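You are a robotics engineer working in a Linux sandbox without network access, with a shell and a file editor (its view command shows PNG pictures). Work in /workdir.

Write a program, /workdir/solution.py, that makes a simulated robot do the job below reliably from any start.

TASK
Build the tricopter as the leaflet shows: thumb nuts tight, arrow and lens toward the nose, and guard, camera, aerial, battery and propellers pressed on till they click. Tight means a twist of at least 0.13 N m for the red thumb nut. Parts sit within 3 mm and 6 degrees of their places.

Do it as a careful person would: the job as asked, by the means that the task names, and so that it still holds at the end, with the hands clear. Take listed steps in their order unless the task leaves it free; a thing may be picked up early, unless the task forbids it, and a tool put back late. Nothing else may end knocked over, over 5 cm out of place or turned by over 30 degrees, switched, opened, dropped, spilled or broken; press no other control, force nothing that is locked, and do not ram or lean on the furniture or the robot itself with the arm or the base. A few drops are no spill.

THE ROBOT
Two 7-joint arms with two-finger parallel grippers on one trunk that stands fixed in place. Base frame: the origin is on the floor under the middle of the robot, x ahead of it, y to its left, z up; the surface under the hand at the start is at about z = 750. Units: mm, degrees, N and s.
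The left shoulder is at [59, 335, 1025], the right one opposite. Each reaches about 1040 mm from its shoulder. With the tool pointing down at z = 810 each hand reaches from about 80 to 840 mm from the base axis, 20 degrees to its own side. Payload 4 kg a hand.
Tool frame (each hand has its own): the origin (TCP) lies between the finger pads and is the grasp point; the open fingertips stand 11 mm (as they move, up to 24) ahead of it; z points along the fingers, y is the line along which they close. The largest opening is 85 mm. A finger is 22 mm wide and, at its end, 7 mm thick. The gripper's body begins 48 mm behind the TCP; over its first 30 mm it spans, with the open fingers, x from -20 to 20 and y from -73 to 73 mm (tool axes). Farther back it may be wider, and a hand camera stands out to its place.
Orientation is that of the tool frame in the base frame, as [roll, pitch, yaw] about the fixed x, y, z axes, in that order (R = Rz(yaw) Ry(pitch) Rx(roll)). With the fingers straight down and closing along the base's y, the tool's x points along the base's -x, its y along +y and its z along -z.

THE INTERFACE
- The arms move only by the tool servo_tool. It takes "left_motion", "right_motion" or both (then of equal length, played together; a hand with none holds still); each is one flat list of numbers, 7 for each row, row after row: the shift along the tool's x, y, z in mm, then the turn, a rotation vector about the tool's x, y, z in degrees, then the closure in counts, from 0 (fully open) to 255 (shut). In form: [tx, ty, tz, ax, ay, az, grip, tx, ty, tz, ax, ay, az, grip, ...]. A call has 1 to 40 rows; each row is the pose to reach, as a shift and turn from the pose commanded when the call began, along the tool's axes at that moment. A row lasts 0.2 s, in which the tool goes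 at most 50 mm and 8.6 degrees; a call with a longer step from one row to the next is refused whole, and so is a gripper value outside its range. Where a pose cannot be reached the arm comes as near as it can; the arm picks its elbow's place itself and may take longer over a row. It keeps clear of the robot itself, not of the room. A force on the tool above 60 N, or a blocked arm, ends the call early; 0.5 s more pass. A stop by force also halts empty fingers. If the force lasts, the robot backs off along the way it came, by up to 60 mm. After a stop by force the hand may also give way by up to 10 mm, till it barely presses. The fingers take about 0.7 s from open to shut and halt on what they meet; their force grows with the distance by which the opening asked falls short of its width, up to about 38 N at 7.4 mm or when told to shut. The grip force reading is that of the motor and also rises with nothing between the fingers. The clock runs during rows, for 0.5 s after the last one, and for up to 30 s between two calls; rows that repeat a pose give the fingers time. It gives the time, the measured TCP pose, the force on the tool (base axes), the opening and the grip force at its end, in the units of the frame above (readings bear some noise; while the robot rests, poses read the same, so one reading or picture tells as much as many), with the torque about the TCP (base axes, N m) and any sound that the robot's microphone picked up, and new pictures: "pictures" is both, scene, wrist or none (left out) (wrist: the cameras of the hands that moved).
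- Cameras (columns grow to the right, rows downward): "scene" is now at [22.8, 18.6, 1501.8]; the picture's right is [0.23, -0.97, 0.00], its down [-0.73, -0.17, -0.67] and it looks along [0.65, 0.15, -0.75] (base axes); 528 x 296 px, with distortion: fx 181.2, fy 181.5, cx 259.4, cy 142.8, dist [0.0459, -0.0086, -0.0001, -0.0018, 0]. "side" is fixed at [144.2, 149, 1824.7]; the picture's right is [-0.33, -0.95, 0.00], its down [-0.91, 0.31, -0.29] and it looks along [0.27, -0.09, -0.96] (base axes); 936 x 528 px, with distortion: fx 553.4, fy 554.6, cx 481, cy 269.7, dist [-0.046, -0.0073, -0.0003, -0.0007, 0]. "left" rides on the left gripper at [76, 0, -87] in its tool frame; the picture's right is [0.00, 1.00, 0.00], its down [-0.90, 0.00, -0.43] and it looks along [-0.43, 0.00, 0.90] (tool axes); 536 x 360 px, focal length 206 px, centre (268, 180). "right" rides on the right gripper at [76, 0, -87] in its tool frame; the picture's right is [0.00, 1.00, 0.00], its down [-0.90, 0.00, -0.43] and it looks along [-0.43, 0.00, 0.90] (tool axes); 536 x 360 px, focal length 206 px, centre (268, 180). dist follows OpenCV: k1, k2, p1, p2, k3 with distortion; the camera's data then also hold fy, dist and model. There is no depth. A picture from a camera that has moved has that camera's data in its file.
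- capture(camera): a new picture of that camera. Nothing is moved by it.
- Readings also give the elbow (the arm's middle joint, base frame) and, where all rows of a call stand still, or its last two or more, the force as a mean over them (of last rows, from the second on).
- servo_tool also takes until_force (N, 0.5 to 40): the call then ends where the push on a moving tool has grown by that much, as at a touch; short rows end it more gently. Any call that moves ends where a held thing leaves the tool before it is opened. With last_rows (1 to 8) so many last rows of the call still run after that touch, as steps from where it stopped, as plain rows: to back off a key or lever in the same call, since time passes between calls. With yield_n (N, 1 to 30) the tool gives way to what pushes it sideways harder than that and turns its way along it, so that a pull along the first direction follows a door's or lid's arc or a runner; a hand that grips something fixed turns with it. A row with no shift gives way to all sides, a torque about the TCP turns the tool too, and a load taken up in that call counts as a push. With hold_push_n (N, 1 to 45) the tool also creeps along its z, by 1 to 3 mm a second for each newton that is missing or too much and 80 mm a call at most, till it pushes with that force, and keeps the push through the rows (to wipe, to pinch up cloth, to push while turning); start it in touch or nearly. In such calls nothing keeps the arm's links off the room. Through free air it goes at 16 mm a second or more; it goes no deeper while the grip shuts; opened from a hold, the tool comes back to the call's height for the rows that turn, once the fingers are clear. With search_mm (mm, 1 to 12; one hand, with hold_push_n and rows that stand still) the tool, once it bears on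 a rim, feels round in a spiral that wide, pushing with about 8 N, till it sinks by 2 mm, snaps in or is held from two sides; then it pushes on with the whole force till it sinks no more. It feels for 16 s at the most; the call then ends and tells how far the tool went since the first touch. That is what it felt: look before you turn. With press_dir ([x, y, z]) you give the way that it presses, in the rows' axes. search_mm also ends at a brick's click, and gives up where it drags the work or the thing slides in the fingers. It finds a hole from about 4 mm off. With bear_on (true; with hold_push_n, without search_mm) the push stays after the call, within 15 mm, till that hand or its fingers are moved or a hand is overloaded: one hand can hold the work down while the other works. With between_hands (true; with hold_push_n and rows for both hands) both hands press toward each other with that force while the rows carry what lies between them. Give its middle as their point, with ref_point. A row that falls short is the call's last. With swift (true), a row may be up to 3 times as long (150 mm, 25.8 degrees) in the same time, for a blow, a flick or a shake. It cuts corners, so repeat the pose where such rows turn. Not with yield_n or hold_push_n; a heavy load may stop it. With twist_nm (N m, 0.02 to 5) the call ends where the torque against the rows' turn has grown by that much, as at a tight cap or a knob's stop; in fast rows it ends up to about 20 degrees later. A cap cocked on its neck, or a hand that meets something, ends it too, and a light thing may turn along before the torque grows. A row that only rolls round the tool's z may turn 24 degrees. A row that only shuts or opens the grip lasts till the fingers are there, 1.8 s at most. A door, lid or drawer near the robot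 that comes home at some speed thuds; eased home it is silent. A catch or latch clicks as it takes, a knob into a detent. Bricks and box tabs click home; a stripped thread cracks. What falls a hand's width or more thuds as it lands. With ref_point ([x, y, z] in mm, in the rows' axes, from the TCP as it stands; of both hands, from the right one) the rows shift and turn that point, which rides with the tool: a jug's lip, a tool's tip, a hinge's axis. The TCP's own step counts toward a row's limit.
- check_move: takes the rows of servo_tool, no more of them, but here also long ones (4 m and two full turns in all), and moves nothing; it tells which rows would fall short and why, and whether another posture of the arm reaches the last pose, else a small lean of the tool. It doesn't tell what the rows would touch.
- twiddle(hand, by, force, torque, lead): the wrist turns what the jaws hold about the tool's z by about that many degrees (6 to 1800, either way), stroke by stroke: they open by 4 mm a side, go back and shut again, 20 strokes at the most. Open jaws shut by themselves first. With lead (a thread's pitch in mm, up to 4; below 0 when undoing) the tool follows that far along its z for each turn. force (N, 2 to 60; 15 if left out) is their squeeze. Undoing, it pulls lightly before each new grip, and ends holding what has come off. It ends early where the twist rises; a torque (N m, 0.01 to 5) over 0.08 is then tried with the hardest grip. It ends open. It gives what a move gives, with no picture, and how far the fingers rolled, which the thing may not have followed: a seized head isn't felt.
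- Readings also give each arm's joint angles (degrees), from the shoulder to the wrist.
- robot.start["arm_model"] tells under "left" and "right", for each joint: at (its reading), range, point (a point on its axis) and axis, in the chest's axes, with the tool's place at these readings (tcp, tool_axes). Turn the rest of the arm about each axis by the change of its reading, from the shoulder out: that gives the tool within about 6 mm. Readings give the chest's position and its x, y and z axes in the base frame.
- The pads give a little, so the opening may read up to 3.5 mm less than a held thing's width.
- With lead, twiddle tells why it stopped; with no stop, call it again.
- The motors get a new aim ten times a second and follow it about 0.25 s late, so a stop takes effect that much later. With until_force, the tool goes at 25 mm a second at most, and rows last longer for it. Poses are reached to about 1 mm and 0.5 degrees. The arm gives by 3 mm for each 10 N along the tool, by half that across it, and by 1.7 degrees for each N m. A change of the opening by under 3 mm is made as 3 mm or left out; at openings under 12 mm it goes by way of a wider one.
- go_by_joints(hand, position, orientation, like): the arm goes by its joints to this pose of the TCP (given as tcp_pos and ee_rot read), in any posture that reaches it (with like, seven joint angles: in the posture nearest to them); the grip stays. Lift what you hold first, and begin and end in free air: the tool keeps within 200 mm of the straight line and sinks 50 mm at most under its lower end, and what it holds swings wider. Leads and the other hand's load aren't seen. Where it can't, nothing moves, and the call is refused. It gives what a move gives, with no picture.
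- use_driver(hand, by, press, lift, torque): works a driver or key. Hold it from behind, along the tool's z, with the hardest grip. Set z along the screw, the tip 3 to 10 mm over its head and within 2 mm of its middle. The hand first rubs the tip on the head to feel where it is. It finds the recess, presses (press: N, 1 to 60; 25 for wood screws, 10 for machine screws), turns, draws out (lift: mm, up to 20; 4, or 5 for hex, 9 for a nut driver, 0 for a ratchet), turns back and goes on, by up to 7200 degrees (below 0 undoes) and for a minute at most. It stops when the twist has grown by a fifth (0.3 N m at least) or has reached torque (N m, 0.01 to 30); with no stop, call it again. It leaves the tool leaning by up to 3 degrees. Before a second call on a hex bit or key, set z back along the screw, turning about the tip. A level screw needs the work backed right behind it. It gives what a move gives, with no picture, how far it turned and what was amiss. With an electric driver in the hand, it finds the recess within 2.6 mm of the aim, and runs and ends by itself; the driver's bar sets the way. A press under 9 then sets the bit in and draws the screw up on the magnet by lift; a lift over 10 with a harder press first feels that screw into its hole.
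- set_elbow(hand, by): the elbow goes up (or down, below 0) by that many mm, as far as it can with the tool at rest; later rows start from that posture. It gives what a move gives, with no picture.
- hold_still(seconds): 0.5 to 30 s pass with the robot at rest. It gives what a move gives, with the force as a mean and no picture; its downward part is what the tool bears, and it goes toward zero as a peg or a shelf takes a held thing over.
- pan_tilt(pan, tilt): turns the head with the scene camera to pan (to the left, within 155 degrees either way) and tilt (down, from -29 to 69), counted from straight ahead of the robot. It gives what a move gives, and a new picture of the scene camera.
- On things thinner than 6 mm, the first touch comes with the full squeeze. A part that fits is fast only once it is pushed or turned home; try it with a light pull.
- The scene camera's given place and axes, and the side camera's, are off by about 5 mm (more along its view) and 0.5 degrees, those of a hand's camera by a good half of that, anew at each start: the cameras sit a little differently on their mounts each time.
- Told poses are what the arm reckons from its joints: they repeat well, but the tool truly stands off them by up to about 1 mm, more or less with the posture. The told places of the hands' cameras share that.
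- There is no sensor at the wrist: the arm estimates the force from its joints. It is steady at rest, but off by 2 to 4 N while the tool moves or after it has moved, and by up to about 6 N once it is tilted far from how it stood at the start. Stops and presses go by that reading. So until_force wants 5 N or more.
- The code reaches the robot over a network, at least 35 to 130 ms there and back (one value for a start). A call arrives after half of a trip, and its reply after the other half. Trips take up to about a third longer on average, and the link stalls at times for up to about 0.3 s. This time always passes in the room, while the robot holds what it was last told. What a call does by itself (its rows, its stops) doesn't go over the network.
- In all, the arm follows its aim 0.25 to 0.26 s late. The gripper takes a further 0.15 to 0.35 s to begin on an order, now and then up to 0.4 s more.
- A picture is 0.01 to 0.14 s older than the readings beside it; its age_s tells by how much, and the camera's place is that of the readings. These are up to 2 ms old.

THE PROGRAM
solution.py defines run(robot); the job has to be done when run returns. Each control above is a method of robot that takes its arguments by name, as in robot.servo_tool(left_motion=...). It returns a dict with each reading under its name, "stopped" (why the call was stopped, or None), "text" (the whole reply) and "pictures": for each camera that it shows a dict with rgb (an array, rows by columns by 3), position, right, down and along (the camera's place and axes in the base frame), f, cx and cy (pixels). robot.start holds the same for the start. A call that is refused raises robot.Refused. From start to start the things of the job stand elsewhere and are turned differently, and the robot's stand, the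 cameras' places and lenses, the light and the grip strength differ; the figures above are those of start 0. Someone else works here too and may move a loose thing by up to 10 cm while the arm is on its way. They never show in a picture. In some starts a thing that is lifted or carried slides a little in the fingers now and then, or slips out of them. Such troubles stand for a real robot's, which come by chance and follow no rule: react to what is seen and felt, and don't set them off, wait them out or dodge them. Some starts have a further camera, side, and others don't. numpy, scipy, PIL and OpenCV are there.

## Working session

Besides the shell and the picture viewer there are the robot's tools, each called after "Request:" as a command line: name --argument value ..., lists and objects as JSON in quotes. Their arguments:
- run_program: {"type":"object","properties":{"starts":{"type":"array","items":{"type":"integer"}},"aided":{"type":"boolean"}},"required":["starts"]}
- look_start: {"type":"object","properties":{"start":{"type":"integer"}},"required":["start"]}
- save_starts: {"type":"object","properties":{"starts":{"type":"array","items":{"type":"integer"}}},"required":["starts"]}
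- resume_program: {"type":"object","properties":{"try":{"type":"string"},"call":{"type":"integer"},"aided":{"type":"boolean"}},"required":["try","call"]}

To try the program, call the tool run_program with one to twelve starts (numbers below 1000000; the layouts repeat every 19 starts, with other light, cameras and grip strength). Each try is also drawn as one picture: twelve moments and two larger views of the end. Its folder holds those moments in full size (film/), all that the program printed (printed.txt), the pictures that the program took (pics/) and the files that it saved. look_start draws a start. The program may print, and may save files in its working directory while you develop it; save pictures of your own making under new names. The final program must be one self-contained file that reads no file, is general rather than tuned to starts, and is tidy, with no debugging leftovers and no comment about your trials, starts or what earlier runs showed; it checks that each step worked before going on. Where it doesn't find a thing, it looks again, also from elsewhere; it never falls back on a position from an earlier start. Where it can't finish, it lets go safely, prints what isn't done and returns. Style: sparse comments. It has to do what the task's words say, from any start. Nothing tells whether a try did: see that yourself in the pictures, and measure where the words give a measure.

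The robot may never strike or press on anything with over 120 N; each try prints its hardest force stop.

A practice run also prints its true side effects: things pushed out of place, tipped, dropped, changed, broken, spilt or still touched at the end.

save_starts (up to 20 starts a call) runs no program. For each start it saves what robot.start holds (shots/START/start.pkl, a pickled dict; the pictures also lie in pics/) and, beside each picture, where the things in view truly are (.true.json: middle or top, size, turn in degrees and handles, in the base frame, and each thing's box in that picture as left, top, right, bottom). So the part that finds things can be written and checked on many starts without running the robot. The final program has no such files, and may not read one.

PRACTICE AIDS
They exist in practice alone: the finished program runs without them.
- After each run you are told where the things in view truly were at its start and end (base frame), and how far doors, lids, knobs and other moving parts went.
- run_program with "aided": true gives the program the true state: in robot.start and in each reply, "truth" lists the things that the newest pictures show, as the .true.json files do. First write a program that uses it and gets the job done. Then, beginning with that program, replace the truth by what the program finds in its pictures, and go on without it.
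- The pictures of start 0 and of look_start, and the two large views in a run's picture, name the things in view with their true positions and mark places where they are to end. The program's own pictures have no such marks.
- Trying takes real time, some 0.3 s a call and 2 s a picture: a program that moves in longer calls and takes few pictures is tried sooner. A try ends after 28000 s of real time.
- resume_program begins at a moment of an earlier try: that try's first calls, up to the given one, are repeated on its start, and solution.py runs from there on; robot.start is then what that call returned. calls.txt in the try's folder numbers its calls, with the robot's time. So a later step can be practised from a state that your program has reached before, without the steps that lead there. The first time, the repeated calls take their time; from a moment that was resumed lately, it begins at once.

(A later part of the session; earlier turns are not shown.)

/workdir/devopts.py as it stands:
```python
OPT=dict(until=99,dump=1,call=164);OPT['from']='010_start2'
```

```bash
cd /workdir; cat src/i_job.py
```

```text
# ---------------------------------------------------------------- handling

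AS_TAKEN, FIRM, FREE = (1.5, 0.3, 0.3, 0.3, 0.3, 0.5), (0.4, 0.3, 0.5, 0.3, 0.4, 0.5), (2, 0.5, 5, 2, 10, 2)
PITCH, THREAD = 0.8, 2150  # of the studs: mm a turn, and degrees from the tip to the plate


class Handling(Bench):
    """Taking parts, setting them down and putting them on the frame."""

    def filled(self, seat):
        return next((part for part in self.parts if part.seat is seat), None)

    def arm_under(self, seat):
        return self.filled(min(STEPS[0], key=lambda other: abs(wrap(yaw_of(other.T) - yaw_of(seat.T)))))

    def place_of(self, seat):
        """Where the part belongs; a propeller goes by its motor arm."""
        arm = seat.kind is PROPELLER and self.arm_under(seat)
        return arm.T @ inv(arm.seat.T) @ seat.T if arm else self.frame @ seat.T

    def to_come(self, before=None):
        """The parts that are yet to be fitted (ahead of the step with that seat), as things in their places."""
        steps = itertools.takewhile(lambda step: not any(seat is before for seat in step), STEPS)
        return [(seat.kind.shape, self.place_of(seat), 1.0) for step in steps for seat in step if not self.filled(seat)]

    def fetch(self, part, move):
        """Take the part; False if a close look shows that it calls for a new plan."""
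        hand, before = move.hand, part.T
        LOG('fetch', part.kind.name, hand.name, 'cost', round(move.cost, 1), 'tip', apply(move.grasp, [0, 0, finger_reach(move.width)]), 'at', part.T[:3, 3])  #DEV
        hand.aim_fingers(move.width + 8)
        self.travel(hand, shifted(move.start @ move.grasp, Z * HOVER), look=True)
        if not self.relocate(part, hand.view()):
            return False
        part.T = part.T @ inv(before) @ move.start
        goal = part.T @ move.grasp
        if not (hand.go(shifted(goal, Z * (HOVER - 8)), 8, rest=0) and hand.go(goal, 5, until_force=9)):
            hand.go(shifted(goal, Z * HOVER))
            raise Trouble(f'the fingers met something by the {part.kind.name}')
        hand.set_fingers(0, look=True)
        LOG(' shut: op', hand.opening, 'of', move.width, 'err', hand.T[:3, 3] - goal[:3, 3], 'f', hand.force, hand.reply[hand.name + '_gripper_force'])  #DEV
        if not hand.has(move.width):
            self.let_go(hand, move.width + 8)
            raise Lost(f'missed the {part.kind.name}', part)
        view = hand.view(np.eye(4))
        held = inv(hand.T) @ part.T
        fit = refine(part.kind.shape, held, [view], AS_TAKEN)
        LOG(' taken', round(fit.edges, 2), round(fit.colour, 2), fit.count, drift_of(fit.T, held))  #DEV
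        SHOW('taken', view, [(part.kind.shape, fit.T)])  #DEV
        hand.load, hand.held = part, toward(held, fit)
        return True

    def check_hold(self, hand):
        """See that the part still sits in the fingers as it did."""
        shape, view = hand.load.kind.shape, hand.view(np.eye(4))
        pad = pose(Z * (finger_reach(hand.opening) - 4))
        tipped = [pad @ pose(rotation=turn(Y * pitch)) @ inv(pad) @ hand.held for pitch in range(-40, 41, 4)]
        firm = refine(shape, hand.held, [view], FIRM)
        starts = [hand.held, *scan(view, shape, tipped, 14, axes=[Z])]
        free = max((refine(shape, T, [view], FREE) for T in starts), key=lambda fit: fit.edges)
        LOG(' hold', round(firm.edges, 2), firm.count, drift_of(firm.T, hand.held), 'free', round(free.edges, 2), drift_of(free.T, hand.held), 'op', hand.opening)  #DEV
        slid = free.edges > max(firm.edges + 0.12, 0.5) and free.count > 0.7 * firm.count
        SHOW('hold', view, [(shape, (free if slid else firm).T)])  #DEV
        before, hand.held = hand.held, free.T if slid else toward(hand.held, firm)
        hand.load.T = hand.T @ hand.held
        if slid and not alike(hand.load.kind, before, hand.held, 1.5, 3):
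            raise Slid(f'the {hand.load.kind.name} slid in the fingers')

    def let_go(self, hand, opening):
        hand.load = None
        hand.set_fingers(opening)
        hand.rise(HOVER, 8, look=True)

    def set_down(self, hand, T):
        """Carry the held part to a free place, and leave it there."""
        part = hand.load
        self.travel(hand, shifted(T @ inv(hand.held), Z * 20), look=True)
        with contextlib.suppress(Slid):
            self.check_hold(hand)
        hand.go(shifted(T @ inv(hand.held), Z * 20), 4)
        hand.go(shifted(T @ inv(hand.held), -Z), 2.5, until_force=7)
        LOG(' set down', part.T[:3, 3] - T[:3, 3], hand.stopped, hand.force)  #DEV
        if part.T[2, 3] > T[2, 3] + 9:
            self.unknown |= norm(grid(*map(np.arange, Relief.SIZE))[..., :2] + Relief.CORNER - T[:2, 3]) < 50
            raise Trouble(f'something lies where the {part.kind.name} was to go')
        self.let_go(hand, hand.opening + 8)
        part.T = T
        self.relocate(part, hand.view())

    def put_down(self, hand):
        """Set the held part down as it best goes from the way it is held."""
        part, options = hand.load, []
        kind, relief = part.kind, self.relief(part, more=self.to_come())
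        rest = max(kind.table_rests, key=lambda rest: rest[2, :3] @ part.T[2, :3])
        level = flat(0, 0, TABLE, yaw_of(part.T @ inv(rest))) @ rest
        points = np.r_[hand_points(round(hand.opening)), hand_points(round(hand.opening) + 8)]
        for spot, yaw in itertools.product(free_spots(relief, self.unknown, kind, part.T[:3, 3]), range(0, 360, 45)):
            T = flat(0, 0, 0, yaw) @ level
            T = shifted(T, (spot - apply(T, kind.shape.centre)) * (X + Y))
            tool = T @ inv(hand.held)
            cost = hand.strain(tool) + min(9, relief.cost(apply(shifted(tool, 3 * Z), points)))
            options.append((cost + abs(wrap(yaw)) / 300 + norm(spot - part.T[:3, 3]) / 300, T))
        self.set_down(hand, min(options, key=lambda option: option[0])[1])

    def locate(self, hand, seat):
        """Fit what is built so far, or the motor arm that a propeller goes on, to the hand's view."""
        view = hand.view()
        if seat.kind is PROPELLER:
            arm = self.arm_under(seat)
            fit = refine(ARM.shape, arm.T, [view], (1, 1, 0.5, 0.2, 0.2, 1), self.things(arm))
            LOG(' arm', round(fit.edges, 2), fit.count, drift_of(fit.T, arm.T), fit.spread)  #DEV
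            SHOW('arm', view, [(ARM.shape, fit.T), (seat.kind.shape, hand.load.T)], self.things(arm, hand.load))  #DEV
            arm.T = toward(arm.T, fit)
            return
        built, firm = Shape(), [part for part in self.parts if part.seat and part.kind not in (ARM, PROPELLER)]
        built.add(FRAME.shape, np.eye(4))
        for part in firm:
            built.add(part.kind.shape, inv(self.frame) @ part.T)
        fit = refine(built.done(), self.frame, [view], (1, 1, 0.5, 0.2, 0.2, 0.7), self.things(*firm)[1:],
                     (3, 2, 1.5, 1.5), flat(*self.frame[:2, 3], TABLE, yaw_of(self.frame)))
        LOG(' frame', round(fit.edges, 2), fit.count, drift_of(fit.T, self.frame), fit.spread[[0, 1, 2, 5]])  #DEV
        SHOW('frame', view, [(built, fit.T), (seat.kind.shape, hand.load.T)], self.things(hand.load, *firm)[1:])  #DEV
        T = toward(self.frame, fit)
        hand.frame = flat(*T[:3, 3], yaw_of(T))
        self.move_frame(hand.frame)

    def line_up(self, hand, seat, spin):
        """Bring the held part right over its seat; gives the tool's pose with the part home."""
        for _ in range(3):
            self.check_hold(hand)
            self.locate(hand, seat)
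            home = self.place_of(seat) @ spin @ inv(hand.held)
            over = shifted(home, Z * (seat.entry + 12))
            LOG(' off', over[:3, 3] - hand.T[:3, 3], turn_of(over @ inv(hand.T)))  #DEV
            if hand.is_at(over, 1.0, 1.0):
                break
            hand.go(over, 3, rest=2, look=True)
        return home

    def insert(self, hand, seat, home):
        """Lower the held part over its pins, feeling for them if need be; whether it went on."""
        allowed = 7.5 if seat.kind is NUT else 3.5 if seat.click else 2.5
        hand.go(shifted(home, Z * (seat.entry + 4)), 4)
        hand.go(shifted(home, Z * -1.5), 1.5, until_force=7)
        LOG(' insert', seat.name, 'err', hand.T[:3, 3] - home[:3, 3], hand.force, (hand.stopped or '')[:60], SAY(hand))  #DEV
        if allowed < hand.T[2, 3] - home[2, 3] < seat.entry + 4:
            hand.play([hand.T] * 8, hold_push_n=8, search_mm=3, press_dir=(-hand.T[2, :3]).tolist())
            LOG(' search', 'err', hand.T[:3, 3] - home[:3, 3], hand.force, (hand.stopped or '')[:90], SAY(hand))  #DEV
            if hand.T[2, 3] - home[2, 3] > allowed:
                hand.go(shifted(hand.T, Z * (home[2, 3] - 1.5 - hand.T[2, 3])), 1.5, until_force=7)
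                LOG(' on', 'err', hand.T[:3, 3] - home[:3, 3], hand.force, (hand.stopped or '')[:60], SAY(hand))  #DEV
        return hand.T[2, 3] - home[2, 3] <= allowed

    def press(self, hand, force):
        """Push straight down till it clicks, with that force at most."""
        for push in (force / 2, force):
            if not hand.clicked:
                start = hand.T
                hand.rise(-3 - 0.35 * push, 1, until_force=push)
                LOG(' press', push, 'went', hand.T[:3, 3] - start[:3, 3], hand.force, (hand.stopped or '')[:60], SAY(hand), hand.clicked)  #DEV

    def press_on_top(self, hand, part):
        """Press a part home with the shut fingertips."""
        top = apply(part.T, Z * part.kind.shape.corners[:, 2].max())
        tips = pose(top + Z * (finger_reach(0) + 2), pointing(lean_and_yaw(hand.T)[1]))
        hand.aim_fingers(0)
        self.travel(hand, shifted(tips, Z * 15))
        hand.go(shifted(tips, Z * -4), 2, until_force=7)
        self.press(hand, 38)
        hand.rise(HOVER, 8, look=True)

    def screw_down(self, hand, home):
        """Turn the held nut, stroke by stroke, till it has twice held against the hardest grip."""
        width, yaw = hand.opening, lean_and_yaw(hand.T)[1] + 30
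        centre, height = (home @ hand.held)[:2, 3], hand.T[2, 3] - home[2, 3]
        nut, hand.load, turned, firm = hand.load, None, 0, 0
        for sweep in [150] + [180] * 21:
            turned += sweep
            advance = np.clip(height, 0, PITCH * sweep / 360)
            hand.roll(sweep, 20 if turned < THREAD else 7, advance)
            twist, slipped = hand.twist, not hand.has(width)
            LOG('  stroke', turned, 'err', hand.T[:3, 3] - home[:3, 3], 'f', hand.force, 'op', hand.opening, 'j7', hand.joints[6], hand.stopped, SAY(hand))  #DEV
            hand.set_fingers(width + 8)
            LOG('   twist', round(twist - hand.twist, 2))  #DEV
            firm += turned > THREAD - 200 and (slipped or twist - hand.twist > 0.15)
            if firm == 2:
                return
            height -= advance
            hand.roll(-180, 20)
            hand.go(pose((*centre, home[2, 3] + height), pointing(yaw)), 3, rest=0)
            hand.set_fingers(0)
            if not hand.has(width):
                break
        self.let_go(hand, width + 8)
        raise Lost('a thumb nut did not take', nut)

    def sits_well(self, hand, part):
        """Whether the hand's view, or else one from another side, shows the part in its seat."""
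        for view in itertools.chain([hand.view()], self.views_around(apply(part.T, part.kind.anchor))):
            fit = refine(part.kind.shape, part.T, [view], (1, 1, 2, 2, 2, 2), self.things(part))
            LOG(' seated', round(fit.edges, 2), round(fit.colour, 2), fit.count, drift_of(fit.T, part.T), fit.spread[:3])  #DEV
            SHOW('seated', view, [(part.kind.shape, fit.T)], self.things(part))  #DEV
            if fit.edges > 0.45 and fit.count > 20 and alike(part.kind, part.T, fit.T, 2.8, 4):
                return True
        return False

    def fit(self, hand, move, seat):
        """Put the held part on its seat and make it fast."""
        part, spin = hand.load, flat(0, 0, 0, yaw_of(inv(self.place_of(seat)) @ move.goal))
        self.move_frame(hand.frame)
        self.travel(hand, shifted(self.place_of(seat) @ spin @ inv(hand.held), Z * (seat.entry + 12)), look=True)
        hand.clicked = False
        for _ in range(3):
            home = self.line_up(hand, seat, spin)
            went_on = self.insert(hand, seat, home)
            if not hand.has(move.width):
                raise Lost(f'the {seat.name} slipped', part)
            if went_on or hand.clicked:
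                break
            hand.go(shifted(hand.T, Z * (home[2, 3] + seat.entry + 12 - hand.T[2, 3])), 4, rest=2, look=True)
        else:
            raise Trouble(f'the {seat.name} does not go on')
        if seat.kind is NUT:
            self.screw_down(hand, home)
        elif seat.click:
            self.press(hand, 26)
        LOG(' done', seat.name, 'err', hand.T[:3, 3] - home[:3, 3], 'clicked', hand.clicked)  #DEV
        self.let_go(hand, move.width + 5)
        part.T, part.seat = self.place_of(seat) @ spin, seat
        there = self.sits_well(hand, part)
        if seat.click and there and not hand.clicked:
            self.press_on_top(hand, part)
        if not (hand.clicked if seat.click else there or seat.kind is NUT):
            part.seat = None
            raise Lost(f'the {seat.name} is not home', part)


# ---------------------------------------------------------------- the job

class Job(Handling):
    def source(self, part):
        return Stand(self.hands, part.kind, part.T, self.relief(part), 4)

    def target(self, seat, *without):
        relief = self.relief(*without, more=self.to_come(seat))
        return Stand(self.hands, seat.kind, self.place_of(seat), relief, 2.5, fitting=True)

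    def plan(self, source, target, limit=12.0):
        return best_move(self.hands, source, target, [0.3 * hand.is_at(hand.parking, 20, 10) for hand in self.hands],
                         limit)

    def hemmed_in(self, part):
        """Whether the finished tricopter would leave the fingers too little room to take the part."""
        stand = Stand(self.hands, part.kind, part.T, self.relief(*self.loose(), more=self.to_come()), 4)
        return part.kind is not BLOCK and not best_move(self.hands, stand, stand, (0, 0), 6)

    def in_the_way(self, seat):
        """Loose things that lie where this part is to go, or so near that they could not be taken later."""
        points = apply(self.place_of(seat), part_points(seat.kind))
        points[:, 2] = np.minimum(points[:, 2], TABLE + 6)
        gaps = {part: part.kind.shape.distance(shifted(part.T, Z * (TABLE - part.T[2, 3]) * (part.kind is BOARD)),
                                               points).min() for part in self.loose()}
        return [part for part in sorted(gaps, key=lambda part: (part.kind is BLOCK, gaps[part]))
                if gaps[part] < 4 or seat.kind is ARM and gaps[part] < 35 and self.hemmed_in(part)]

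    def plan_rest(self, part, seat):
        """A move to a free spot from which the part can well be taken to its seat; and the cost of the two."""
        kind, best = part.kind, (np.inf, None)
        source, target = self.source(part), self.target(seat, *self.loose())
        relief = self.relief(part, more=self.to_come())
        fair = 1.5 + 0.5 * source.least + target.least
        for spot, rest in itertools.product(free_spots(relief, self.unknown, kind, part.T[:3, 3]), kind.table_rests):
            for yaw in range(0, kind.period or 1 if rest[2, 2] > 0.9 else 360, 45):
                T = flat(0, 0, TABLE, yaw_of(part.T) + yaw) @ rest
                middle = Stand(self.hands, kind, shifted(T, (spot - apply(T, kind.shape.centre)) * (X + Y)), relief, 4)
                second = best_move(self.hands, middle, target, (0, 0), min(12, best[0]))
                first = second and self.plan(source, middle, min(12, 2 * (best[0] - second.cost)))
                if first:
                    best = 0.5 * first.cost + second.cost, first
                if best[0] < fair:
                    return best
        return best

    def plan_nudge(self, block):
        """The shortest move that takes the block clear; it is not turned."""
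        relief, source = self.relief(block, more=self.to_come()), self.source(block)
        for reach, angle in itertools.product(range(10, 41, 5), range(0, 360, 20)):
            T = shifted(block.T, reach * turn(Z * angle) @ X)
            if relief.cost(apply(shifted(T, Z * 3), part_points(BLOCK))) == 0:
                move = self.plan(source, Stand(self.hands, BLOCK, T, self.relief(block), 4))
                if move:
                    return move
        return None

    def shift(self, part, move):
        if self.fetch(part, move):
            self.set_down(move.hand, move.goal)

    def put_aside(self, part):
        if part.kind is BLOCK:
            move = self.plan_nudge(part)
        else:
            seats = [seat for step in STEPS for seat in step if seat.kind is part.kind and not self.filled(seat)]
            _, move = self.plan_rest(part, seats[0])
        if not move:
            raise Trouble(f'no way to move the {part.kind.name} aside')
        self.shift(part, move)

    def advance(self, seats):
        """One move toward filling the seats: fit a part, or first put one where it is better placed."""
        kind, options = seats[0].kind, []
        parts = self.loose(kind)
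        if not parts:
            raise Trouble(f'no {kind.name} in sight')
        if kind in (PLATE, BOARD, CAMERA) and not (parts[0].examined or self.examine(parts[0])):
            raise Trouble(f'the {kind.name} is not where it was')
        sources = [self.source(part) for part in parts]
        for seat in seats:
            blocking = self.in_the_way(seat)
            target = self.target(seat, *blocking)
            for part, source in zip(parts, sources):
                move, others = self.plan(source, target), [other for other in blocking if other is not part]
                options.append(((move.cost if move else 12) + 3 * len(others), move, part, seat, others, target))
        _, move, part, seat, others, target = min(options, key=lambda option: option[0])
        if others:
            return self.put_aside(others[0])
        if not move or move.cost > target.least + 3:
            cost, aside = self.plan_rest(part, seat)
            if aside and (not move or cost + 1.5 < move.cost):
                return self.shift(part, aside)
        if not move:
            raise Trouble(f'no way to take the {kind.name}')
        if self.fetch(part, move):
            self.fit(move.hand, move, seat)

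    def free_hands(self):
        for hand in self.hands:
            if hand.load and hand.opening > 1.5:
                self.put_down(hand)
            hand.load = None

    def recover(self, trouble):
        self.free_hands()
        if not (isinstance(trouble, Slid) or isinstance(trouble, Lost) and self.examine(trouble.part)):
            self.take_stock()

    def build(self):
        trouble = None if self.parts else Trouble('nothing has been looked at')
        for step in STEPS:
            for _ in range(10 + 6 * len(step)):
                seats = [seat for seat in step if not self.filled(seat)]
                if not seats:
                    break
                try:
                    if trouble:
                        self.recover(trouble)
                    CHECKPOINT(self)  #DEV
                    trouble = None
                    self.advance(seats)
                except Trouble as new:
                    trouble = new
                    print(trouble)
                    LOG('TROUBLE', type(trouble).__name__, trouble)  #DEV
            if not all(map(self.filled, step)):
                return

    def withdraw(self):
        """Let go of whatever is held, and take the hands clear."""
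        for _ in range(3):
            with contextlib.suppress(Trouble):
                self.free_hands()
                for hand in self.hands:
                    self.cross(hand, hand.parking)
                return


def run(robot):
    job = Job(robot)
    job = RESUME(job)  #DEV
    try:
        job.build()
    finally:
        job.withdraw()
        missing = [seat.name for step in STEPS for seat in step if not job.filled(seat)]
        print('not done: ' + ', '.join(missing) if missing else 'the tricopter is built')
```

```bash
cd /workdir; cat src/f_hand.py src/h_bench.py
```

```text
# ---------------------------------------------------------------- moving

DOWN = np.diag([-1.0, 1.0, -1.0])


class Trouble(Exception):
    """A step did not go as it should."""


class Slid(Trouble):
    """A part has moved in the fingers."""


class Lost(Trouble):
    """A part is not where it was last seen."""

    def __init__(self, text, part):
        super().__init__(text)
        self.part = part


def pointing(yaw, tilt=0.0):
    """Fingers down; at yaw 0 the camera is on the robot's side, and a tilt above 0 lowers it."""
    return turn(Z * yaw) @ turn(-Y * tilt) @ DOWN


def lean_and_yaw(T):
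    axis = np.cross(-Z, T[:3, 2])
    lean = unit(axis) * np.degrees(np.arctan2(norm(axis), -T[2, 2]))
    return lean, heading((turn(-lean) @ T[:3, :3] @ DOWN)[:, 0])


def glide(start, goal, step, winding=None):
    """Poses from start to goal that ease in and out; winding is the rough turn about the vertical."""
    (lean0, yaw0), (lean1, yaw1) = lean_and_yaw(start), lean_and_yaw(goal)
    spin, shift = wrap(yaw1 - yaw0), goal[:3, 3] - start[:3, 3]
    if winding is not None:
        spin += 360 * round((winding - spin) / 360)
    rows = max(1, int(np.ceil(max(norm(shift) / step, (abs(spin) + norm(lean1 - lean0)) / 8))))
    speeds = np.r_[0.5, np.ones(rows - 1), 0.5]
    return [pose(start[:3, 3] + s * shift, turn(lean0 + s * (lean1 - lean0)) @ pointing(yaw0 + s * spin))
            for s in np.cumsum(speeds) / rows]


class Hand:
    def __init__(self, robot, name):
        self.robot, self.name, self.side = robot, name, 1 if name == 'left' else -1
        start = robot.start
        chest = pose(start['chest position'], np.array(start['chest axes']).T)
        self.shoulder = apply(chest, start['arm_model'][name]['point'][1])
        self.mount, self.frame, self.grip = MOUNT, None, 0
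        self.load, self.held, self.clicked = None, None, False
        self.parking = pose((420, 400 * self.side, 950), pointing(60 * self.side))
        self.read(start)

    def read(self, reply):
        self.reply, self.stopped = reply, reply['stopped']
        rotation = Rotation.from_euler('xyz', reply[self.name + '_ee_rot'], degrees=True)
        self.T = pose(reply[self.name + '_tcp_pos'], rotation.as_matrix())
        self.force, self.twist = np.array(reply[self.name + '_wrist_force']), reply[self.name + '_wrist_torque'][2]
        self.opening, self.joints = reply[self.name + '_opening'], reply[self.name + '_joint angles']
        self.clicked |= any(sound in str(reply.get('heard')) for sound in ('snap', 'click'))
        if self.load:
            self.load.T = self.T @ self.held

    def posture(self, T):
        """With the elbow up: the arm's stretch, and the wrist's bend and roll, for one pose or many."""
        ahead = T[..., :3, 2]
        span = T[..., :3, 3] - 309.5 * ahead - self.shoulder
        stretch, out = norm(span), unit(span)
        along = np.minimum((stretch ** 2 + 420.7 ** 2 - 314.5 ** 2) / (2 * stretch), 420.7)[..., None]
        forearm = unit(span - out * along - unit(Z - out * out[..., 2:]) * np.sqrt(420.7 ** 2 - along ** 2))
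        hinge = np.cross(ahead, forearm)
        roll = np.arctan2((hinge * T[..., :3, 0]).sum(-1), (hinge * T[..., :3, 1]).sum(-1))
        bend = np.arctan2(norm(hinge), (forearm * ahead).sum(-1))
        return stretch, np.degrees(bend), self.side * np.degrees(roll)

    def strain(self, T):
        """0 for an easy pose, more for an awkward one, and infinite for one out of reach."""
        stretch, bend, roll = self.posture(T)
        strain = (2 * ramp(stretch, 670, 726) ** 2 + ramp(stretch, 380, 300) + 2 * ramp(bend, 35, 18)
                  + 2 * ramp(bend, 100, 112) + 1.5 * ramp(abs(roll), 130, 170) + abs(roll) / 900)
        return np.where((300 < stretch) & (stretch < 726) & (18 < bend) & (bend < 112) & (abs(roll) < 170),
                        strain, np.inf)

    def winding(self, goal):
        azimuths = [heading(T[:3, 3] - self.shoulder) for T in (self.T, goal)]
        return self.side * (self.joints[6] / 0.85 - self.posture(goal)[2]) + azimuths[1] - azimuths[0]

    def send(self, rows, look=False, **options):
        motion = {self.name + '_motion': [float(value) for row in rows for value in (*row, self.grip)]}
        try:
            self.read(self.robot.servo_tool(**motion, pictures='wrist' if look else 'none', **options))
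        except self.robot.Refused as refusal:
            raise Trouble(f'the {self.name} hand refused a move ({refusal})')
        return not self.stopped

    def play(self, poses, look=False, **options):
        """Go through the poses; False if the hand is stopped or falls far short."""
        while poses:
            if not self.is_at(poses[0], 60, 12):
                return False
            if not self.is_at(poses[0], 45, 8):
                poses = glide(self.T, poses[0], 40) + poses[1:]
            gaps = [inv(self.T) @ T for T in poses[:40]]
            gaps = list(itertools.takewhile(lambda gap: norm(turn_of(gap)) < 170, gaps))
            poses = poses[len(gaps):]
            if not self.send([(*gap[:3, 3], *turn_of(gap)) for gap in gaps], look and not poses, **options):
                return False
        return True

    def roll(self, angle, step, advance=0.0):
        """Turn about the fingers' own axis."""
        shares = np.linspace(0, 1, int(np.ceil(abs(angle) / step)) + 1)[1:]
        return self.send([(0, 0, advance * share, 0, 0, angle * share) for share in (*shares, 1)])

    def is_at(self, T, shift=3.0, angle=2.0):
        gap = inv(self.T) @ T
        return norm(gap[:3, 3]) < shift and norm(turn_of(gap)) < angle

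    def go(self, goal, step=10.0, rest=1, look=False, **options):
        """A short, straight move."""
        return self.play(glide(self.T, goal, step) + [goal] * rest, look, **options)

    def rise(self, height, step=10.0, **options):
        return self.go(shifted(self.T, Z * height), step, **options)

    def aim_fingers(self, opening):
        self.grip = float(np.clip(255 * (1 - opening / 85), 0, 255))

    def set_fingers(self, opening, look=False):
        self.aim_fingers(opening)
        self.play([self.T], look)

    def has(self, width):
        return -3.8 < self.opening - width < 1.5

    def picture(self):
        """The hand camera's picture and lens, taken at rest."""
        if self.name not in (self.reply.get('pictures') or {}):
            self.play([self.T], look=True)
        picture = self.reply['pictures'][self.name]
        u, _, v = np.linalg.svd(np.c_[picture['right'], picture['down'], picture['along']])
        self.T = pose(picture['position'], u @ v) @ inv(MOUNT)
        return picture['rgb'], np.array([picture['f'], picture['cx'] - 0.5, picture['cy'] - 0.5])

    def view(self, origin=None):
        """What the hand's camera sees, in the base's frame or, given the identity, in the tool's."""
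        rgb, lens = self.picture()
        tool = self.T if origin is None else origin
        return View(rgb, tool @ self.mount, lens, [(gripper(self.opening), tool, 1.5)])


# ---------------------------------------------------------------- the bench

class Part:
    def __init__(self, kind, T):
        self.kind, self.T, self.seat, self.examined = kind, T, None, False


class Bench:
    """What stands on the table, as far as the hands have seen it, and their ways over it."""

    def __init__(self, robot):
        self.robot, self.hands = robot, [Hand(robot, name) for name in ('left', 'right')]
        self.frame, self.leaflet, self.parts, self.surveys = None, None, [], 0
        self.unknown = np.zeros(Relief.SIZE, bool)

    def things(self, *without):
        fixed = [] if self.frame is None else [(FRAME.shape, self.frame, 1.0), (LEAFLET, self.leaflet, 1.0)]
        return fixed + [(part.kind.shape, part.T, 1.0) for part in self.parts if part not in without]

    def move_frame(self, T):
        for part in self.parts:
            if part.seat:
                part.T = T @ inv(self.frame) @ part.T
        self.frame = T

    def loose(self, kind=None):
        return [part for part in self.parts if not part.seat and kind in (None, part.kind)]

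    def relief(self, *without, more=()):
        return Relief(self.things(*without) + list(more), self.unknown)

    def travel(self, hand, goal, look=False):
        """Up, across and down to goal, with the other hand out of the way."""
        for other in self.hands:
            if other is not hand and not other.is_at(other.parking, 20, 10):
                self.cross(other, other.parking)
        self.cross(hand, goal, look)

    def cross(self, hand, goal, look=False):
        part, opening = hand.load, hand.opening
        points = np.r_[hand_points(round(opening)), hand_points(round(85 * (1 - hand.grip / 255)))]
        if part:
            points = np.r_[points, apply(hand.held, part_points(part.kind))]
        poses = route(hand, goal, points, self.relief(part), 25 if part else 40)
        arrived = hand.play(poses + [goal] * (1 + 3 * look), look)
        if part and not hand.has(opening):
            raise Lost(f'the {part.kind.name} slipped', part)
        if not arrived or not hand.is_at(goal, 6, 4):
            raise Trouble(f'the {hand.name} hand fell short on its way ({hand.stopped})')

    def shoot(self, hand, T):
        hand.aim_fingers(85)
        self.travel(hand, T, look=True)
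        return *hand.picture(), hand.T

    def vantage(self, hand, point, yaws, distance=160):
        """The easiest pose, with one of these yaws, from which the hand's camera has the point in plain sight."""
        relief, options = self.relief(), []
        for yaw, tilt in itertools.product(yaws, (0, -15, 15, -30, 30)):
            R = pointing(yaw, tilt)
            T = pose(point - R @ (MOUNT[:3, 3] + distance * unit([-0.36, 0, 1])), R)
            lack = max(0, relief.lack(apply(T, hand_points(85))))
            options.append((hand.strain(shifted(T, Z * lack)) + abs(tilt) / 20 + lack / 20, shifted(T, Z * lack)))
        return min(options, key=lambda option: option[0])

    def shots_around(self, hand, point):
        """Close shots of a point from up to three sides, one by one."""
        for yaw in (90, 0, -90):
            cost, T = self.vantage(hand, point, np.array([0, -20, 20]) + yaw * hand.side)
            if np.isfinite(cost):
                yield self.shoot(hand, T)

    def views_around(self, point):
        hand = min(self.hands, key=lambda hand: norm(point[:2] - hand.shoulder[:2] * [1, 0.3]))
        return (hand.view() for _ in self.shots_around(hand, point))

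    def survey(self):
        """Each hand's shots of its side of the table; later surveys add shots from other places."""
        places = [(590, y, 90) for y in (76, 226, 376)]
        if self.surveys:
            places += [(x, 120 + 180 * (self.surveys % 2), 0) for x in (400, 550, 700)]
        self.surveys += 1
        return {hand: [self.shoot(hand, pose((x, y * hand.side, 923), pointing(yaw * hand.side))) for x, y, yaw in places]
                for hand in self.hands}

    def set_up(self, shots):
        """Calibrate the hands' cameras, and find the frame and the leaflet."""
        for hand, own in shots.items():
            pictures = [self.robot.start['pictures'][hand.name]['rgb']] + [rgb for rgb, _, _ in own]
            hand.mount = inv(calibrate([View(rgb, MOUNT, own[0][1]) for rgb in pictures]).T) @ MOUNT
            LOG('rough', drift_of(hand.mount, MOUNT))  #DEV
        views = views_of(shots)
        fits = find(FRAME, views[::3] if self.surveys == 1 else views, 1, [], np.array([650, 0, TABLE]), 250)
        if not fits or fits[0].score < 0.4:
            raise Trouble('the frame was not found')
        self.frame, self.leaflet = fits[0].T, find_leaflet(views, fits[0].T).T
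        for hand in self.hands:
            hand.frame = self.frame
        for hand in self.hands[::-1]:
            close = list(self.shots_around(hand, apply(self.frame, (30, 0, 3))))
            hand.mount, hand.frame = calibrate_finely(close, hand.mount, self.frame)
            self.frame = hand.frame

    def take_stock(self):
        shots = self.survey()
        if self.frame is None:
            self.set_up(shots)
        views, middle, blocks = views_of(shots), np.array([600, 0, TABLE]), self.loose(BLOCK)
        self.parts = [part for part in self.parts if part.seat]
        for kind in KINDS:
            count = kind.count - sum(part.kind is kind for part in self.parts)
            if count:
                fits = find(kind, views, count, self.things(), middle, 560)
                LOG('stock', kind.name, [(round(f.score, 2), *f.T[:3, 3].round(), round(yaw_of(f.T))) for f in fits])  #DEV
                self.parts += [Part(kind, fit.T) for fit in fits]
            if kind is BOARD:
                raised = [board.T for board in self.loose(BOARD) if board.T[2, 3] > TABLE + 5 and lean_of(board.T) < 9]
                self.parts += blocks or [Part(BLOCK, flat(*T[:2, 3], TABLE, yaw_of(T))) for T in raised]
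        self.unknown = clutter(views, self.things())

    def around(self, part):
        """All things but the part and what it stands on."""
        return self.things(part, *(self.loose(BLOCK) if part.kind is BOARD else ()))

    def examine(self, part):
        """Look for the part from several sides, near where it was last seen; whether it was found."""
        spot = np.r_[apply(part.T, part.kind.anchor)[:2], TABLE + 5]
        views = list(self.views_around(spot))
        fits = find(part.kind, views, 1, self.around(part), spot, 130)
        LOG('examine', part.kind.name, [(round(f.score, 2), f.T[:3, 3] - part.T[:3, 3], round(wrap(yaw_of(f.T) - yaw_of(part.T))), round(lean_of(f.T))) for f in fits])  #DEV
        for view in views:  #DEV
            SHOW('examine', view, [(part.kind.shape, fits[0].T if fits else part.T)], self.around(part))  #DEV
        part.examined = bool(fits) and fits[0].score > 0.35
        if part.examined:
            part.T = fits[0].T
        return part.examined

    def relocate(self, part, view):
        """Find the part again in a close view."""
        kind, others = part.kind, self.around(part)
        spot = apply(part.T, kind.anchor)
        near = refine(kind.shape, part.T, [view], LYING, others)
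        fits = [near]
        if near.score < 0.7:
            fits += fits_at(view, kind, spot, others)
        if max(fit.score for fit in fits) < 0.65:
            fits += find(kind, [view], 1, others, spot, 130)
        best = max(fits, key=lambda fit: fit.score + (0.2 if part.examined else 0.08) * (fit is near))
        LOG('relocate', kind.name, [round(f.score, 2) for f in fits], round(best.edges, 2), 'moved', best.T[:3, 3] - part.T[:3, 3], round(wrap(yaw_of(best.T) - yaw_of(part.T)), 1), 'z', round(best.T[2, 3], 2))  #DEV
        SHOW('pick', view, [(kind.shape, best.T)], others)  #DEV
        stayed = alike(kind, part.T, best.T, 4, 8)
        if best.score < (0.25 if stayed else 0.45):
            raise Lost(f'the {kind.name} is not where it was', part)
        part.T, part.examined = best.T, part.examined and stayed
        return stayed


def views_of(shots):
    return [View(rgb, T @ hand.mount, lens, [(gripper(85), T, 2.0)]) for hand in shots for rgb, lens, T in shots[hand]]
```

```bash
cd /workdir; cat src/g_plan.py hooks.py
```

```text
# ---------------------------------------------------------------- planning

HOVER = 42.0
NUT_GRIP = 10.0  # fingertips above a nut's foot, to turn clear of the battery tray
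# Room to the side and below, and what it costs to have less.
MARGINS = ((0.5, 1.0, np.inf), (1.5, 1.3, 1.2), (3, 1.6, 0.6), (5, 1.9, 0.3), (10, 2.2, 0.15))
WRIST = (lifted(rectangle(35, 100, -45, 45), -78, -125), lifted(circle(0, 0, 48), -150, -340))


def surface_points(solids, pitch):
    points = []
    for solid in solids:
        for triangle in solid[ConvexHull(solid).simplices]:
            n = int(norm(triangle - np.roll(triangle, 1, 0)).max() / pitch) + 1
            points.append(np.array([(i, j, n - i - j) for i in range(n + 1) for j in range(n + 1 - i)]) @ triangle / n)
    points = np.vstack(points)
    return points[np.unique(np.rint(points / pitch * 1.3), axis=0, return_index=True)[1]]


@functools.cache
def hand_points(opening):
    """Points all over the fingers, the gripper, its camera and the wrist."""
    solids = gripper(opening).solids
    return np.vstack([*solids, surface_points(solids[:4], 3), surface_points(solids[4:], 8), wrist_points()])


@functools.cache
def wrist_points():
    return surface_points(WRIST, 18)


@functools.cache
def part_points(kind):
    return np.vstack([kind.shape.corners, surface_points(kind.shape.solids, 3)])


class Relief:
    """Heights of all that stands on the table, by the millimetre, grown by each of the margins."""
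    CORNER, SIZE = np.array([100, -750]), (1100, 1500)

    def __init__(self, things, unknown):
        height = np.full(self.SIZE, TABLE, np.float32)
        solids = [apply(T, solid) for shape, T, _ in things for solid in shape.solids]
        for solid in sorted(solids, key=lambda solid: solid[:, 2].max()):
            corners = np.int32(np.rint((solid[:, :2] - self.CORNER)[:, ::-1] * 8))
            cv2.fillConvexPoly(height, cv2.convexHull(corners), float(solid[:, 2].max()), shift=3)
        layers = []
        for side, below, _ in MARGINS:
            disc = norm(grid(*[np.arange(-int(side), int(side) + 1)] * 2)) <= side
            layers.append(cv2.dilate(height, np.uint8(disc)) + below)
        self.height, self.layers = height, np.stack(layers + [np.float32(TABLE + 65 * unknown)], -1)

    def at(self, points):
        cells = np.clip(np.rint(points[..., :2] - self.CORNER).astype(int), 0, np.array(self.SIZE) - 1)
        return self.layers[cells[..., 0], cells[..., 1]]

    def cost(self, points):
        """What it costs to come straight down to these points (or to each set of them)."""
        short = (self.at(points) > points[..., 2:]).any(-2)
        return np.where(short, [cost for _, _, cost in MARGINS] + [0.3], 0).sum(-1)

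    def lack(self, points):
        """How much higher the points must be to pass over everything with room to spare."""
        return (self.at(points)[..., -2:].max(-1) + 12 - points[..., 2]).max()


class Grasps:
    """All ways to grip a kind of part: the tool's poses in the part's frame, the widths, and how poor each is."""

    def __init__(self, kind):
        self.kind, found = kind, []
        for hold in kind.holds:
            x0, x1, z0, z1 = hold.face
            face = grid(np.arange(x0, x1 + 0.1), np.arange(z0 + 0.25, z1, 0.5)).reshape(-1, 3)[:, [0, 2, 1]]
            for pitch in range(-180, 180, 15):
                R = turn(Y * pitch) @ DOWN
                tips = grid(hold.aim + np.arange(-12, 12.1, 3), np.arange(z0 - 6, z1 + 7, 2.0 if pitch else 1.0))
                tips = tips.reshape(-1, 3)[:, [0, 2, 1]]
                across, _, along = np.moveaxis((face - tips[:, None]) @ R, -1, 0)
                contact = ramp(np.minimum(11 - abs(across), -along), 0, 4) * (along > -30)
                total = contact.sum(1) + 1e-9
                firm = total / (min(x1 - x0 + 1, 16) * 2 * min(z1 - z0, 9))
                costs = (2 * ramp(firm, 1, 0) + 0.04 * abs(contact @ face[:, 0] / total - hold.aim)
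                         + 0.06 * abs((contact * across).sum(1) / total) + 0.02 * abs(tips[:, 2] - (z0 + z1) / 2))
                for tip, cost in zip(tips[firm > 0.25], costs[firm > 0.25]):
                    T = hold.frame @ pose(tip - R[:, 2] * finger_reach(hold.width), R)
                    found += [(T @ flat(0, 0, 0, yaw), hold.width, cost) for yaw in (0, 180)[:1 + (kind.period == 360)]]
        self.poses, self.widths, self.costs = map(np.array, zip(*found))

    @functools.cache
    def fits(self, index):
        """Whether the hand touches the part with its pads alone."""
        points = apply(self.poses[index], hand_points(self.widths[index] + 3))
        points = points[norm(points - self.kind.shape.centre) < self.kind.shape.radius + 1]
        return self.kind.shape.distance(np.eye(4), points).min() > 0.8


grasps_of = functools.cache(Grasps)


def pad_corners(widths):
    """The corners of the two fingertips, for each width."""
    corners = np.array([(x, side, y * side) for x in (-11, 0, 11) for side in (-1, 1) for y in (0, 7.5)])
    x, y, z = np.broadcast_arrays(corners[:, 0], corners[:, 1] * widths[:, None] / 2 + corners[:, 2],
                                  finger_reach(widths)[:, None])
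    return np.stack([x, y, z], -1)


class Stand:
    """A part at one place, and what each grasp of it costs there. gap: how far each open finger is off the part."""

    def __init__(self, hands, kind, T, relief, gap, fitting=False):
        self.kind, self.T, self.relief, self.gap = kind, T, relief, gap
        self.grasps, self.known = grasps_of(kind), {}
        turned = T @ kind.turns
        upward = np.einsum('sj,gjk->gsk', turned[:, 2, :3], self.grasps.poses[:, :3, :3])
        tilt = np.degrees(np.arccos(np.clip(-upward[..., 2], -1, 1)))
        g, s = np.nonzero((tilt < 63) & (abs(upward[..., 1]) < 0.12))
        tools = turned[s] @ self.grasps.poses[g]
        pads = np.einsum('nij,npj->npi', tools[:, :3, :3], pad_corners(self.grasps.widths[g])) + tools[:, None, :3, 3]
        tips = relief.cost(pads)
        g, s, tools, pads, tips = (a[np.isfinite(tips)] for a in (g, s, tools, pads, tips))
        own = (tilt[g, s] / 30) ** 2 * (0.8 if fitting else 0.4) + ramp(-tools[:, 2, 0], 0, 0.5) * (0.3 + fitting)
        if fitting and kind is NUT:
            off_axis = norm(tools[:, :2, 3] - T[:2, 3]) + tilt[g, s]
            own[(off_axis > 2) | (pads[:, 0, 2] < T[2, 3] + NUT_GRIP - 0.5)] = np.inf
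        above = tools + pose(Z * HOVER) - np.eye(4)
        self.turned, self.tips = turned, np.full(tilt.shape, np.inf)
        self.tips[g, s] = tips
        self.strain = np.full((len(hands), *tilt.shape), np.inf)
        self.strain[:, g, s] = [np.maximum(hand.strain(tools), hand.strain(above)) + own for hand in hands]
        self.bounds = (self.strain + self.tips).min(-1)
        self.least = (self.bounds + self.grasps.costs).min()

    def room(self, g, s):
        if (g, s) not in self.known:
            width = self.grasps.widths[g]
            points = np.r_[hand_points(width), hand_points(width + 2 * self.gap)]
            self.known[g, s] = self.relief.cost(apply(self.turned[s] @ self.grasps.poses[g], points))
        return self.known[g, s]

    def best(self, h, g, limit):
        """The cost of grasp g for hand h, and the part's pose (of its like ones) that goes with it."""
        best, bounds = (np.inf, None), self.strain[h, g] + self.tips[g]
        for s in np.argsort(bounds):
            if bounds[s] >= min(best[0], limit):
                break
            best = min(best, (self.strain[h, g, s] + self.room(g, s), self.turned[s]), key=lambda item: item[0])
        return best


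Move = collections.namedtuple('Move', 'cost hand grasp width start goal')


def best_move(hands, source, target, extra, limit=12.0):
    """The cheapest way to carry a part from one stand to another; extra is each hand's surcharge."""
    grasps, best = source.grasps, None
    own = grasps.costs + np.array(extra)[:, None]
    bounds = own + source.bounds + target.bounds
    for h, g in zip(*np.unravel_index(np.argsort(bounds, axis=None), bounds.shape)):
        if bounds[h, g] >= limit:
            break
        if not grasps.fits(g):
            continue
        late, goal = target.best(h, g, limit - own[h, g] - source.bounds[h, g])
        early, start = source.best(h, g, limit - own[h, g] - late)
        if own[h, g] + early + late < limit:
            best = Move(own[h, g] + early + late, hands[h], grasps.poses[g], grasps.widths[g], start, goal)
            limit = best.cost - 0.05
    return best


def route(hand, goal, points, relief, step):
    """Poses that take the hand up, across and down, drawn back toward the robot where that is the lower way."""
    best, winding = (np.inf, None), hand.winding(goal)
    for pull in (0, 70, 140, 210):
        ends = [shifted(T, Z * np.clip(relief.lack(apply(T, points)), 0, 90)) for T in (hand.T, goal)]
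        bends = [shifted(T, -X * np.clip(T[0, 3] - 420, 0, pull)) for T in ends]
        legs = [(ends[0], bends[0], 0), (*bends, winding), (bends[1], ends[1], 0)]
        across = np.array([T for a, b, spin in legs for T in glide(a, b, 15, spin)])
        rise = max(0, max(relief.lack(apply(T, points)) for T in across))
        across[:, 2, 3] += rise
        cost = rise + 0.1 * pull + 10 * (hand.posture(across)[0] > 728).sum()
        if cost < best[0]:
            up = [(shifted(a, Z * rise), shifted(b, Z * rise), spin) for a, b, spin in legs]
            best = cost, [(hand.T, up[0][0], 0), *up]
        if best[0] < 0.1 * pull + 7:
            break
    poses = [T for a, b, spin in best[1] if abs(a - b).max() > 0.02 or abs(spin) > 180 for T in glide(a, b, step, spin)]
    return poses + glide(best[1][-1][1], goal, 12)


def clutter(views, things):
    """Where no view shows the bare table, nor a known thing."""
    points = grid(*(np.arange(2, size, 4.0) for size in Relief.SIZE)) + [*Relief.CORNER, TABLE]
    known = np.uint8(Relief(things, np.zeros(Relief.SIZE)).height[2::4, 2::4] > TABLE)
    bare = cv2.dilate(known, np.ones((11, 11))) > 0
    for view in views:
        pixels = np.float32(view.project(points))
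        plain = view.ink_map(INKS.index('table')) * view.mask() * (view.edge_maps().max(0) < 0.4)
        bare |= (cv2.remap(np.float32(plain), pixels, None, cv2.INTER_LINEAR) > 0.5) & (norm(points - view.eye) < 560)
    unknown = cv2.morphologyEx(np.uint8(~bare), cv2.MORPH_OPEN, np.ones((4, 4)))
    return cv2.resize(unknown, Relief.SIZE[::-1], interpolation=cv2.INTER_NEAREST) > 0


def free_spots(relief, unknown, kind, near):
    """A few places with room for a part, in easy reach of both hands."""
    room = cv2.distanceTransform(np.uint8((relief.height <= TABLE) & ~unknown), cv2.DIST_L2, 5)[::10, ::10]
    spots = grid(*(np.arange(0, size, 10.0) for size in Relief.SIZE)) + [*Relief.CORNER, TABLE]
    away = norm(((spots - [500, 0, TABLE]) * [1.5, 1, 0]))
    score = np.minimum(room, kind.shape.radius + 40) - 0.2 * np.maximum(away - 150, 0) - 0.02 * norm(spots - near)
    score[room < kind.shape.radius + 8] = -np.inf
    for _ in range(5):
        best = np.unravel_index(score.argmax(), score.shape)
        if np.isfinite(score[best]):
            yield spots[best]
            score[norm(spots - spots[best]) < 70] = -np.inf


import pickle, glob, os, time, sys, traceback
np.set_printoptions(legacy='1.25', precision=2, suppress=True, linewidth=200)
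_S = dict(t=0, n=0, calls=0, job=None, t0=time.time())
exec(open('/workdir/devopts.py').read())
def LOG(*a):
    with open('log.txt', 'a') as f: print(f"[{_S['calls']} {_S['t']:.0f}s]", *a, file=f)
def SAY(hand):
    return ' | '.join(l[:260] for l in hand.reply['text'].split('\n') if not l.startswith(('left_', 'right_', 'chest', 'head', 't:', 'left joints', 'right joints', 'stopped')))[:700]
def SHOW(tag, view, items, others=()):
    sc = 3
    raw = cv2.resize((np.clip(view.rgb / 2, 0, 1) ** 0.7 * 255).astype(np.uint8)[:, :, ::-1], None, fx=sc, fy=sc, interpolation=cv2.INTER_CUBIC)
    for shape, T in items:
        P, px, n, inks = outline_in(view, shape, T, list(others) + [(s, U, 1) for s, U in items if s is not shape])
        if not len(P): continue
        off, m = find_edges(view, px, n, inks, 1.5)
        for p, o, mm in zip(px, off, m):
            cv2.circle(raw, tuple(np.rint(((p + 0.5) * sc - 0.5) * 16).astype(int)), 14, (0, 255, 0) if mm > 0.2 and abs(o) < 0.8 else (255, 0, 255), -1, cv2.LINE_AA, 4)
    c = view.project(apply(items[-1][1], items[-1][0].centre)); c = np.clip((c + 0.5) * sc, 0, view.size * sc)
    im = np.ascontiguousarray(cv2.getRectSubPix(raw, (600, 480), tuple(np.rint(c) - 0.5))[::-1, ::-1])
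    _S['n'] += 1; name = f"v{_S['n']:03d}_{_S['calls']}_{tag}"
    cv2.putText(im, name, (3, 16), 0, 0.6, (0, 255, 255), 1); cv2.imwrite(name + '.jpg', im)
    if OPT.get('dump'):
        pickle.dump(dict(rgb=np.float16(view.rgb), camera=view.camera, lens=view.lens, blockers=[(_name(s), T, m) for s, T, m in view.blockers],
                         items=[(_name(s), T) for s, T in items], others=[(_name(s), T, m) for s, T, m in others]), open(name + '.pkl', 'wb'))
def _name(s):
    for k in (FRAME, BLOCK, *KINDS):
        if k.shape is s: return k.name
    if s is LEAFLET: return 'leaflet'
    if len(s.solids) == 11: return float(round(2 * s.solids[0][:, 1].__abs__().min() * 2) / 2)
    return 'frame'
_SEATS = [s for st in STEPS for s in st]
def CHECKPOINT(job):
    st = dict(frame=job.frame, leaflet=job.leaflet, surveys=job.surveys, unknown=np.packbits(job.unknown), calls=_S['calls'],
              parts=[(p.kind.name, p.T, p.seat and p.seat.name, {k: v for k, v in vars(p).items() if k not in ('kind', 'T', 'seat')}) for p in job.parts],
              hands=[(h.mount, h.grip, h.shoulder, h.frame) for h in job.hands])
    key = '%.1f_%.0f_%.0f' % (_S['t'], *_S.get('key', (0, 0)))
    pickle.dump(st, open(f'state_{key}.pkl', 'wb')); LOG('CHECKPOINT', sum(bool(p.seat) for p in job.parts), 'real', round(time.time() - _S['t0']))
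    if sum(bool(p.seat) for p in job.parts) >= OPT.get('until', 99): raise SystemExit
def RESUME(job):
    r = job.robot.start
    if r['t'] > 0:
        _S['t'] = r['t']
        fs = [f for f in glob.glob('/workdir/runs/%s/state_*.pkl' % OPT['from'])]
        f = min(fs, key=lambda f: abs(float(os.path.basename(f).split('_')[1]) - r['t']) if 'call' not in OPT else abs(pickle.load(open(f, 'rb'))['calls'] - OPT['call']))
        st = pickle.load(open(f, 'rb')); _S['calls'] = st['calls']; LOG('resumed', f, r['t'])
        job.frame, job.leaflet, job.surveys = st['frame'], st['leaflet'], st.get('surveys', 1)
        job.parts += [Part(BLOCK, T) for T in st.get('blocks', [])]
        job.unknown = np.unpackbits(st['unknown'])[:np.prod(Relief.SIZE)].reshape(Relief.SIZE) > 0
        for k, T, seat, extra in st['parts']:
            p = Part(next(x for x in (BLOCK, *KINDS) if x.name == k), T); p.seat = seat and next(s for s in _SEATS if s.name == seat); vars(p).update(extra); job.parts.append(p)
            if 'blocks' in st and p.seat: p.T[2, 3] = job.frame[2, 3] + p.seat.T[2, 3]
        for h, v in zip(job.hands, st['hands']): h.mount, h.grip, h.shoulder, h.frame = (*v, job.frame)[:4]
    return job
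class _Robot:
    def __init__(s, r):
        s.r = r; s.Refused = r.Refused; s.start = dict(r.start)
        if 'arm_model' not in s.start:
            s0 = pickle.load(open('/workdir/shots/0/start.pkl', 'rb'))
            for k in ('arm_model', 'chest position', 'chest axes'): s.start.setdefault(k, s0[k])
    def __getattr__(s, n):
        def call(**kw):
            out = getattr(s.r, n)(**kw); _S['calls'] += 1; _S['t'] = out.get('t', _S['t'])
            with open('replies.txt', 'a') as f: print('==', _S['calls'], n, {k: (len(v) // 7 if k.endswith('motion') else v) for k, v in kw.items()}, '\n' + out['text'], file=f)
            return out
        return call
_run = run
def run(robot):
    try: _run(_Robot(robot))
    except SystemExit: pass
    except Exception: LOG(traceback.format_exc()); print(traceback.format_exc()[-600:])
```

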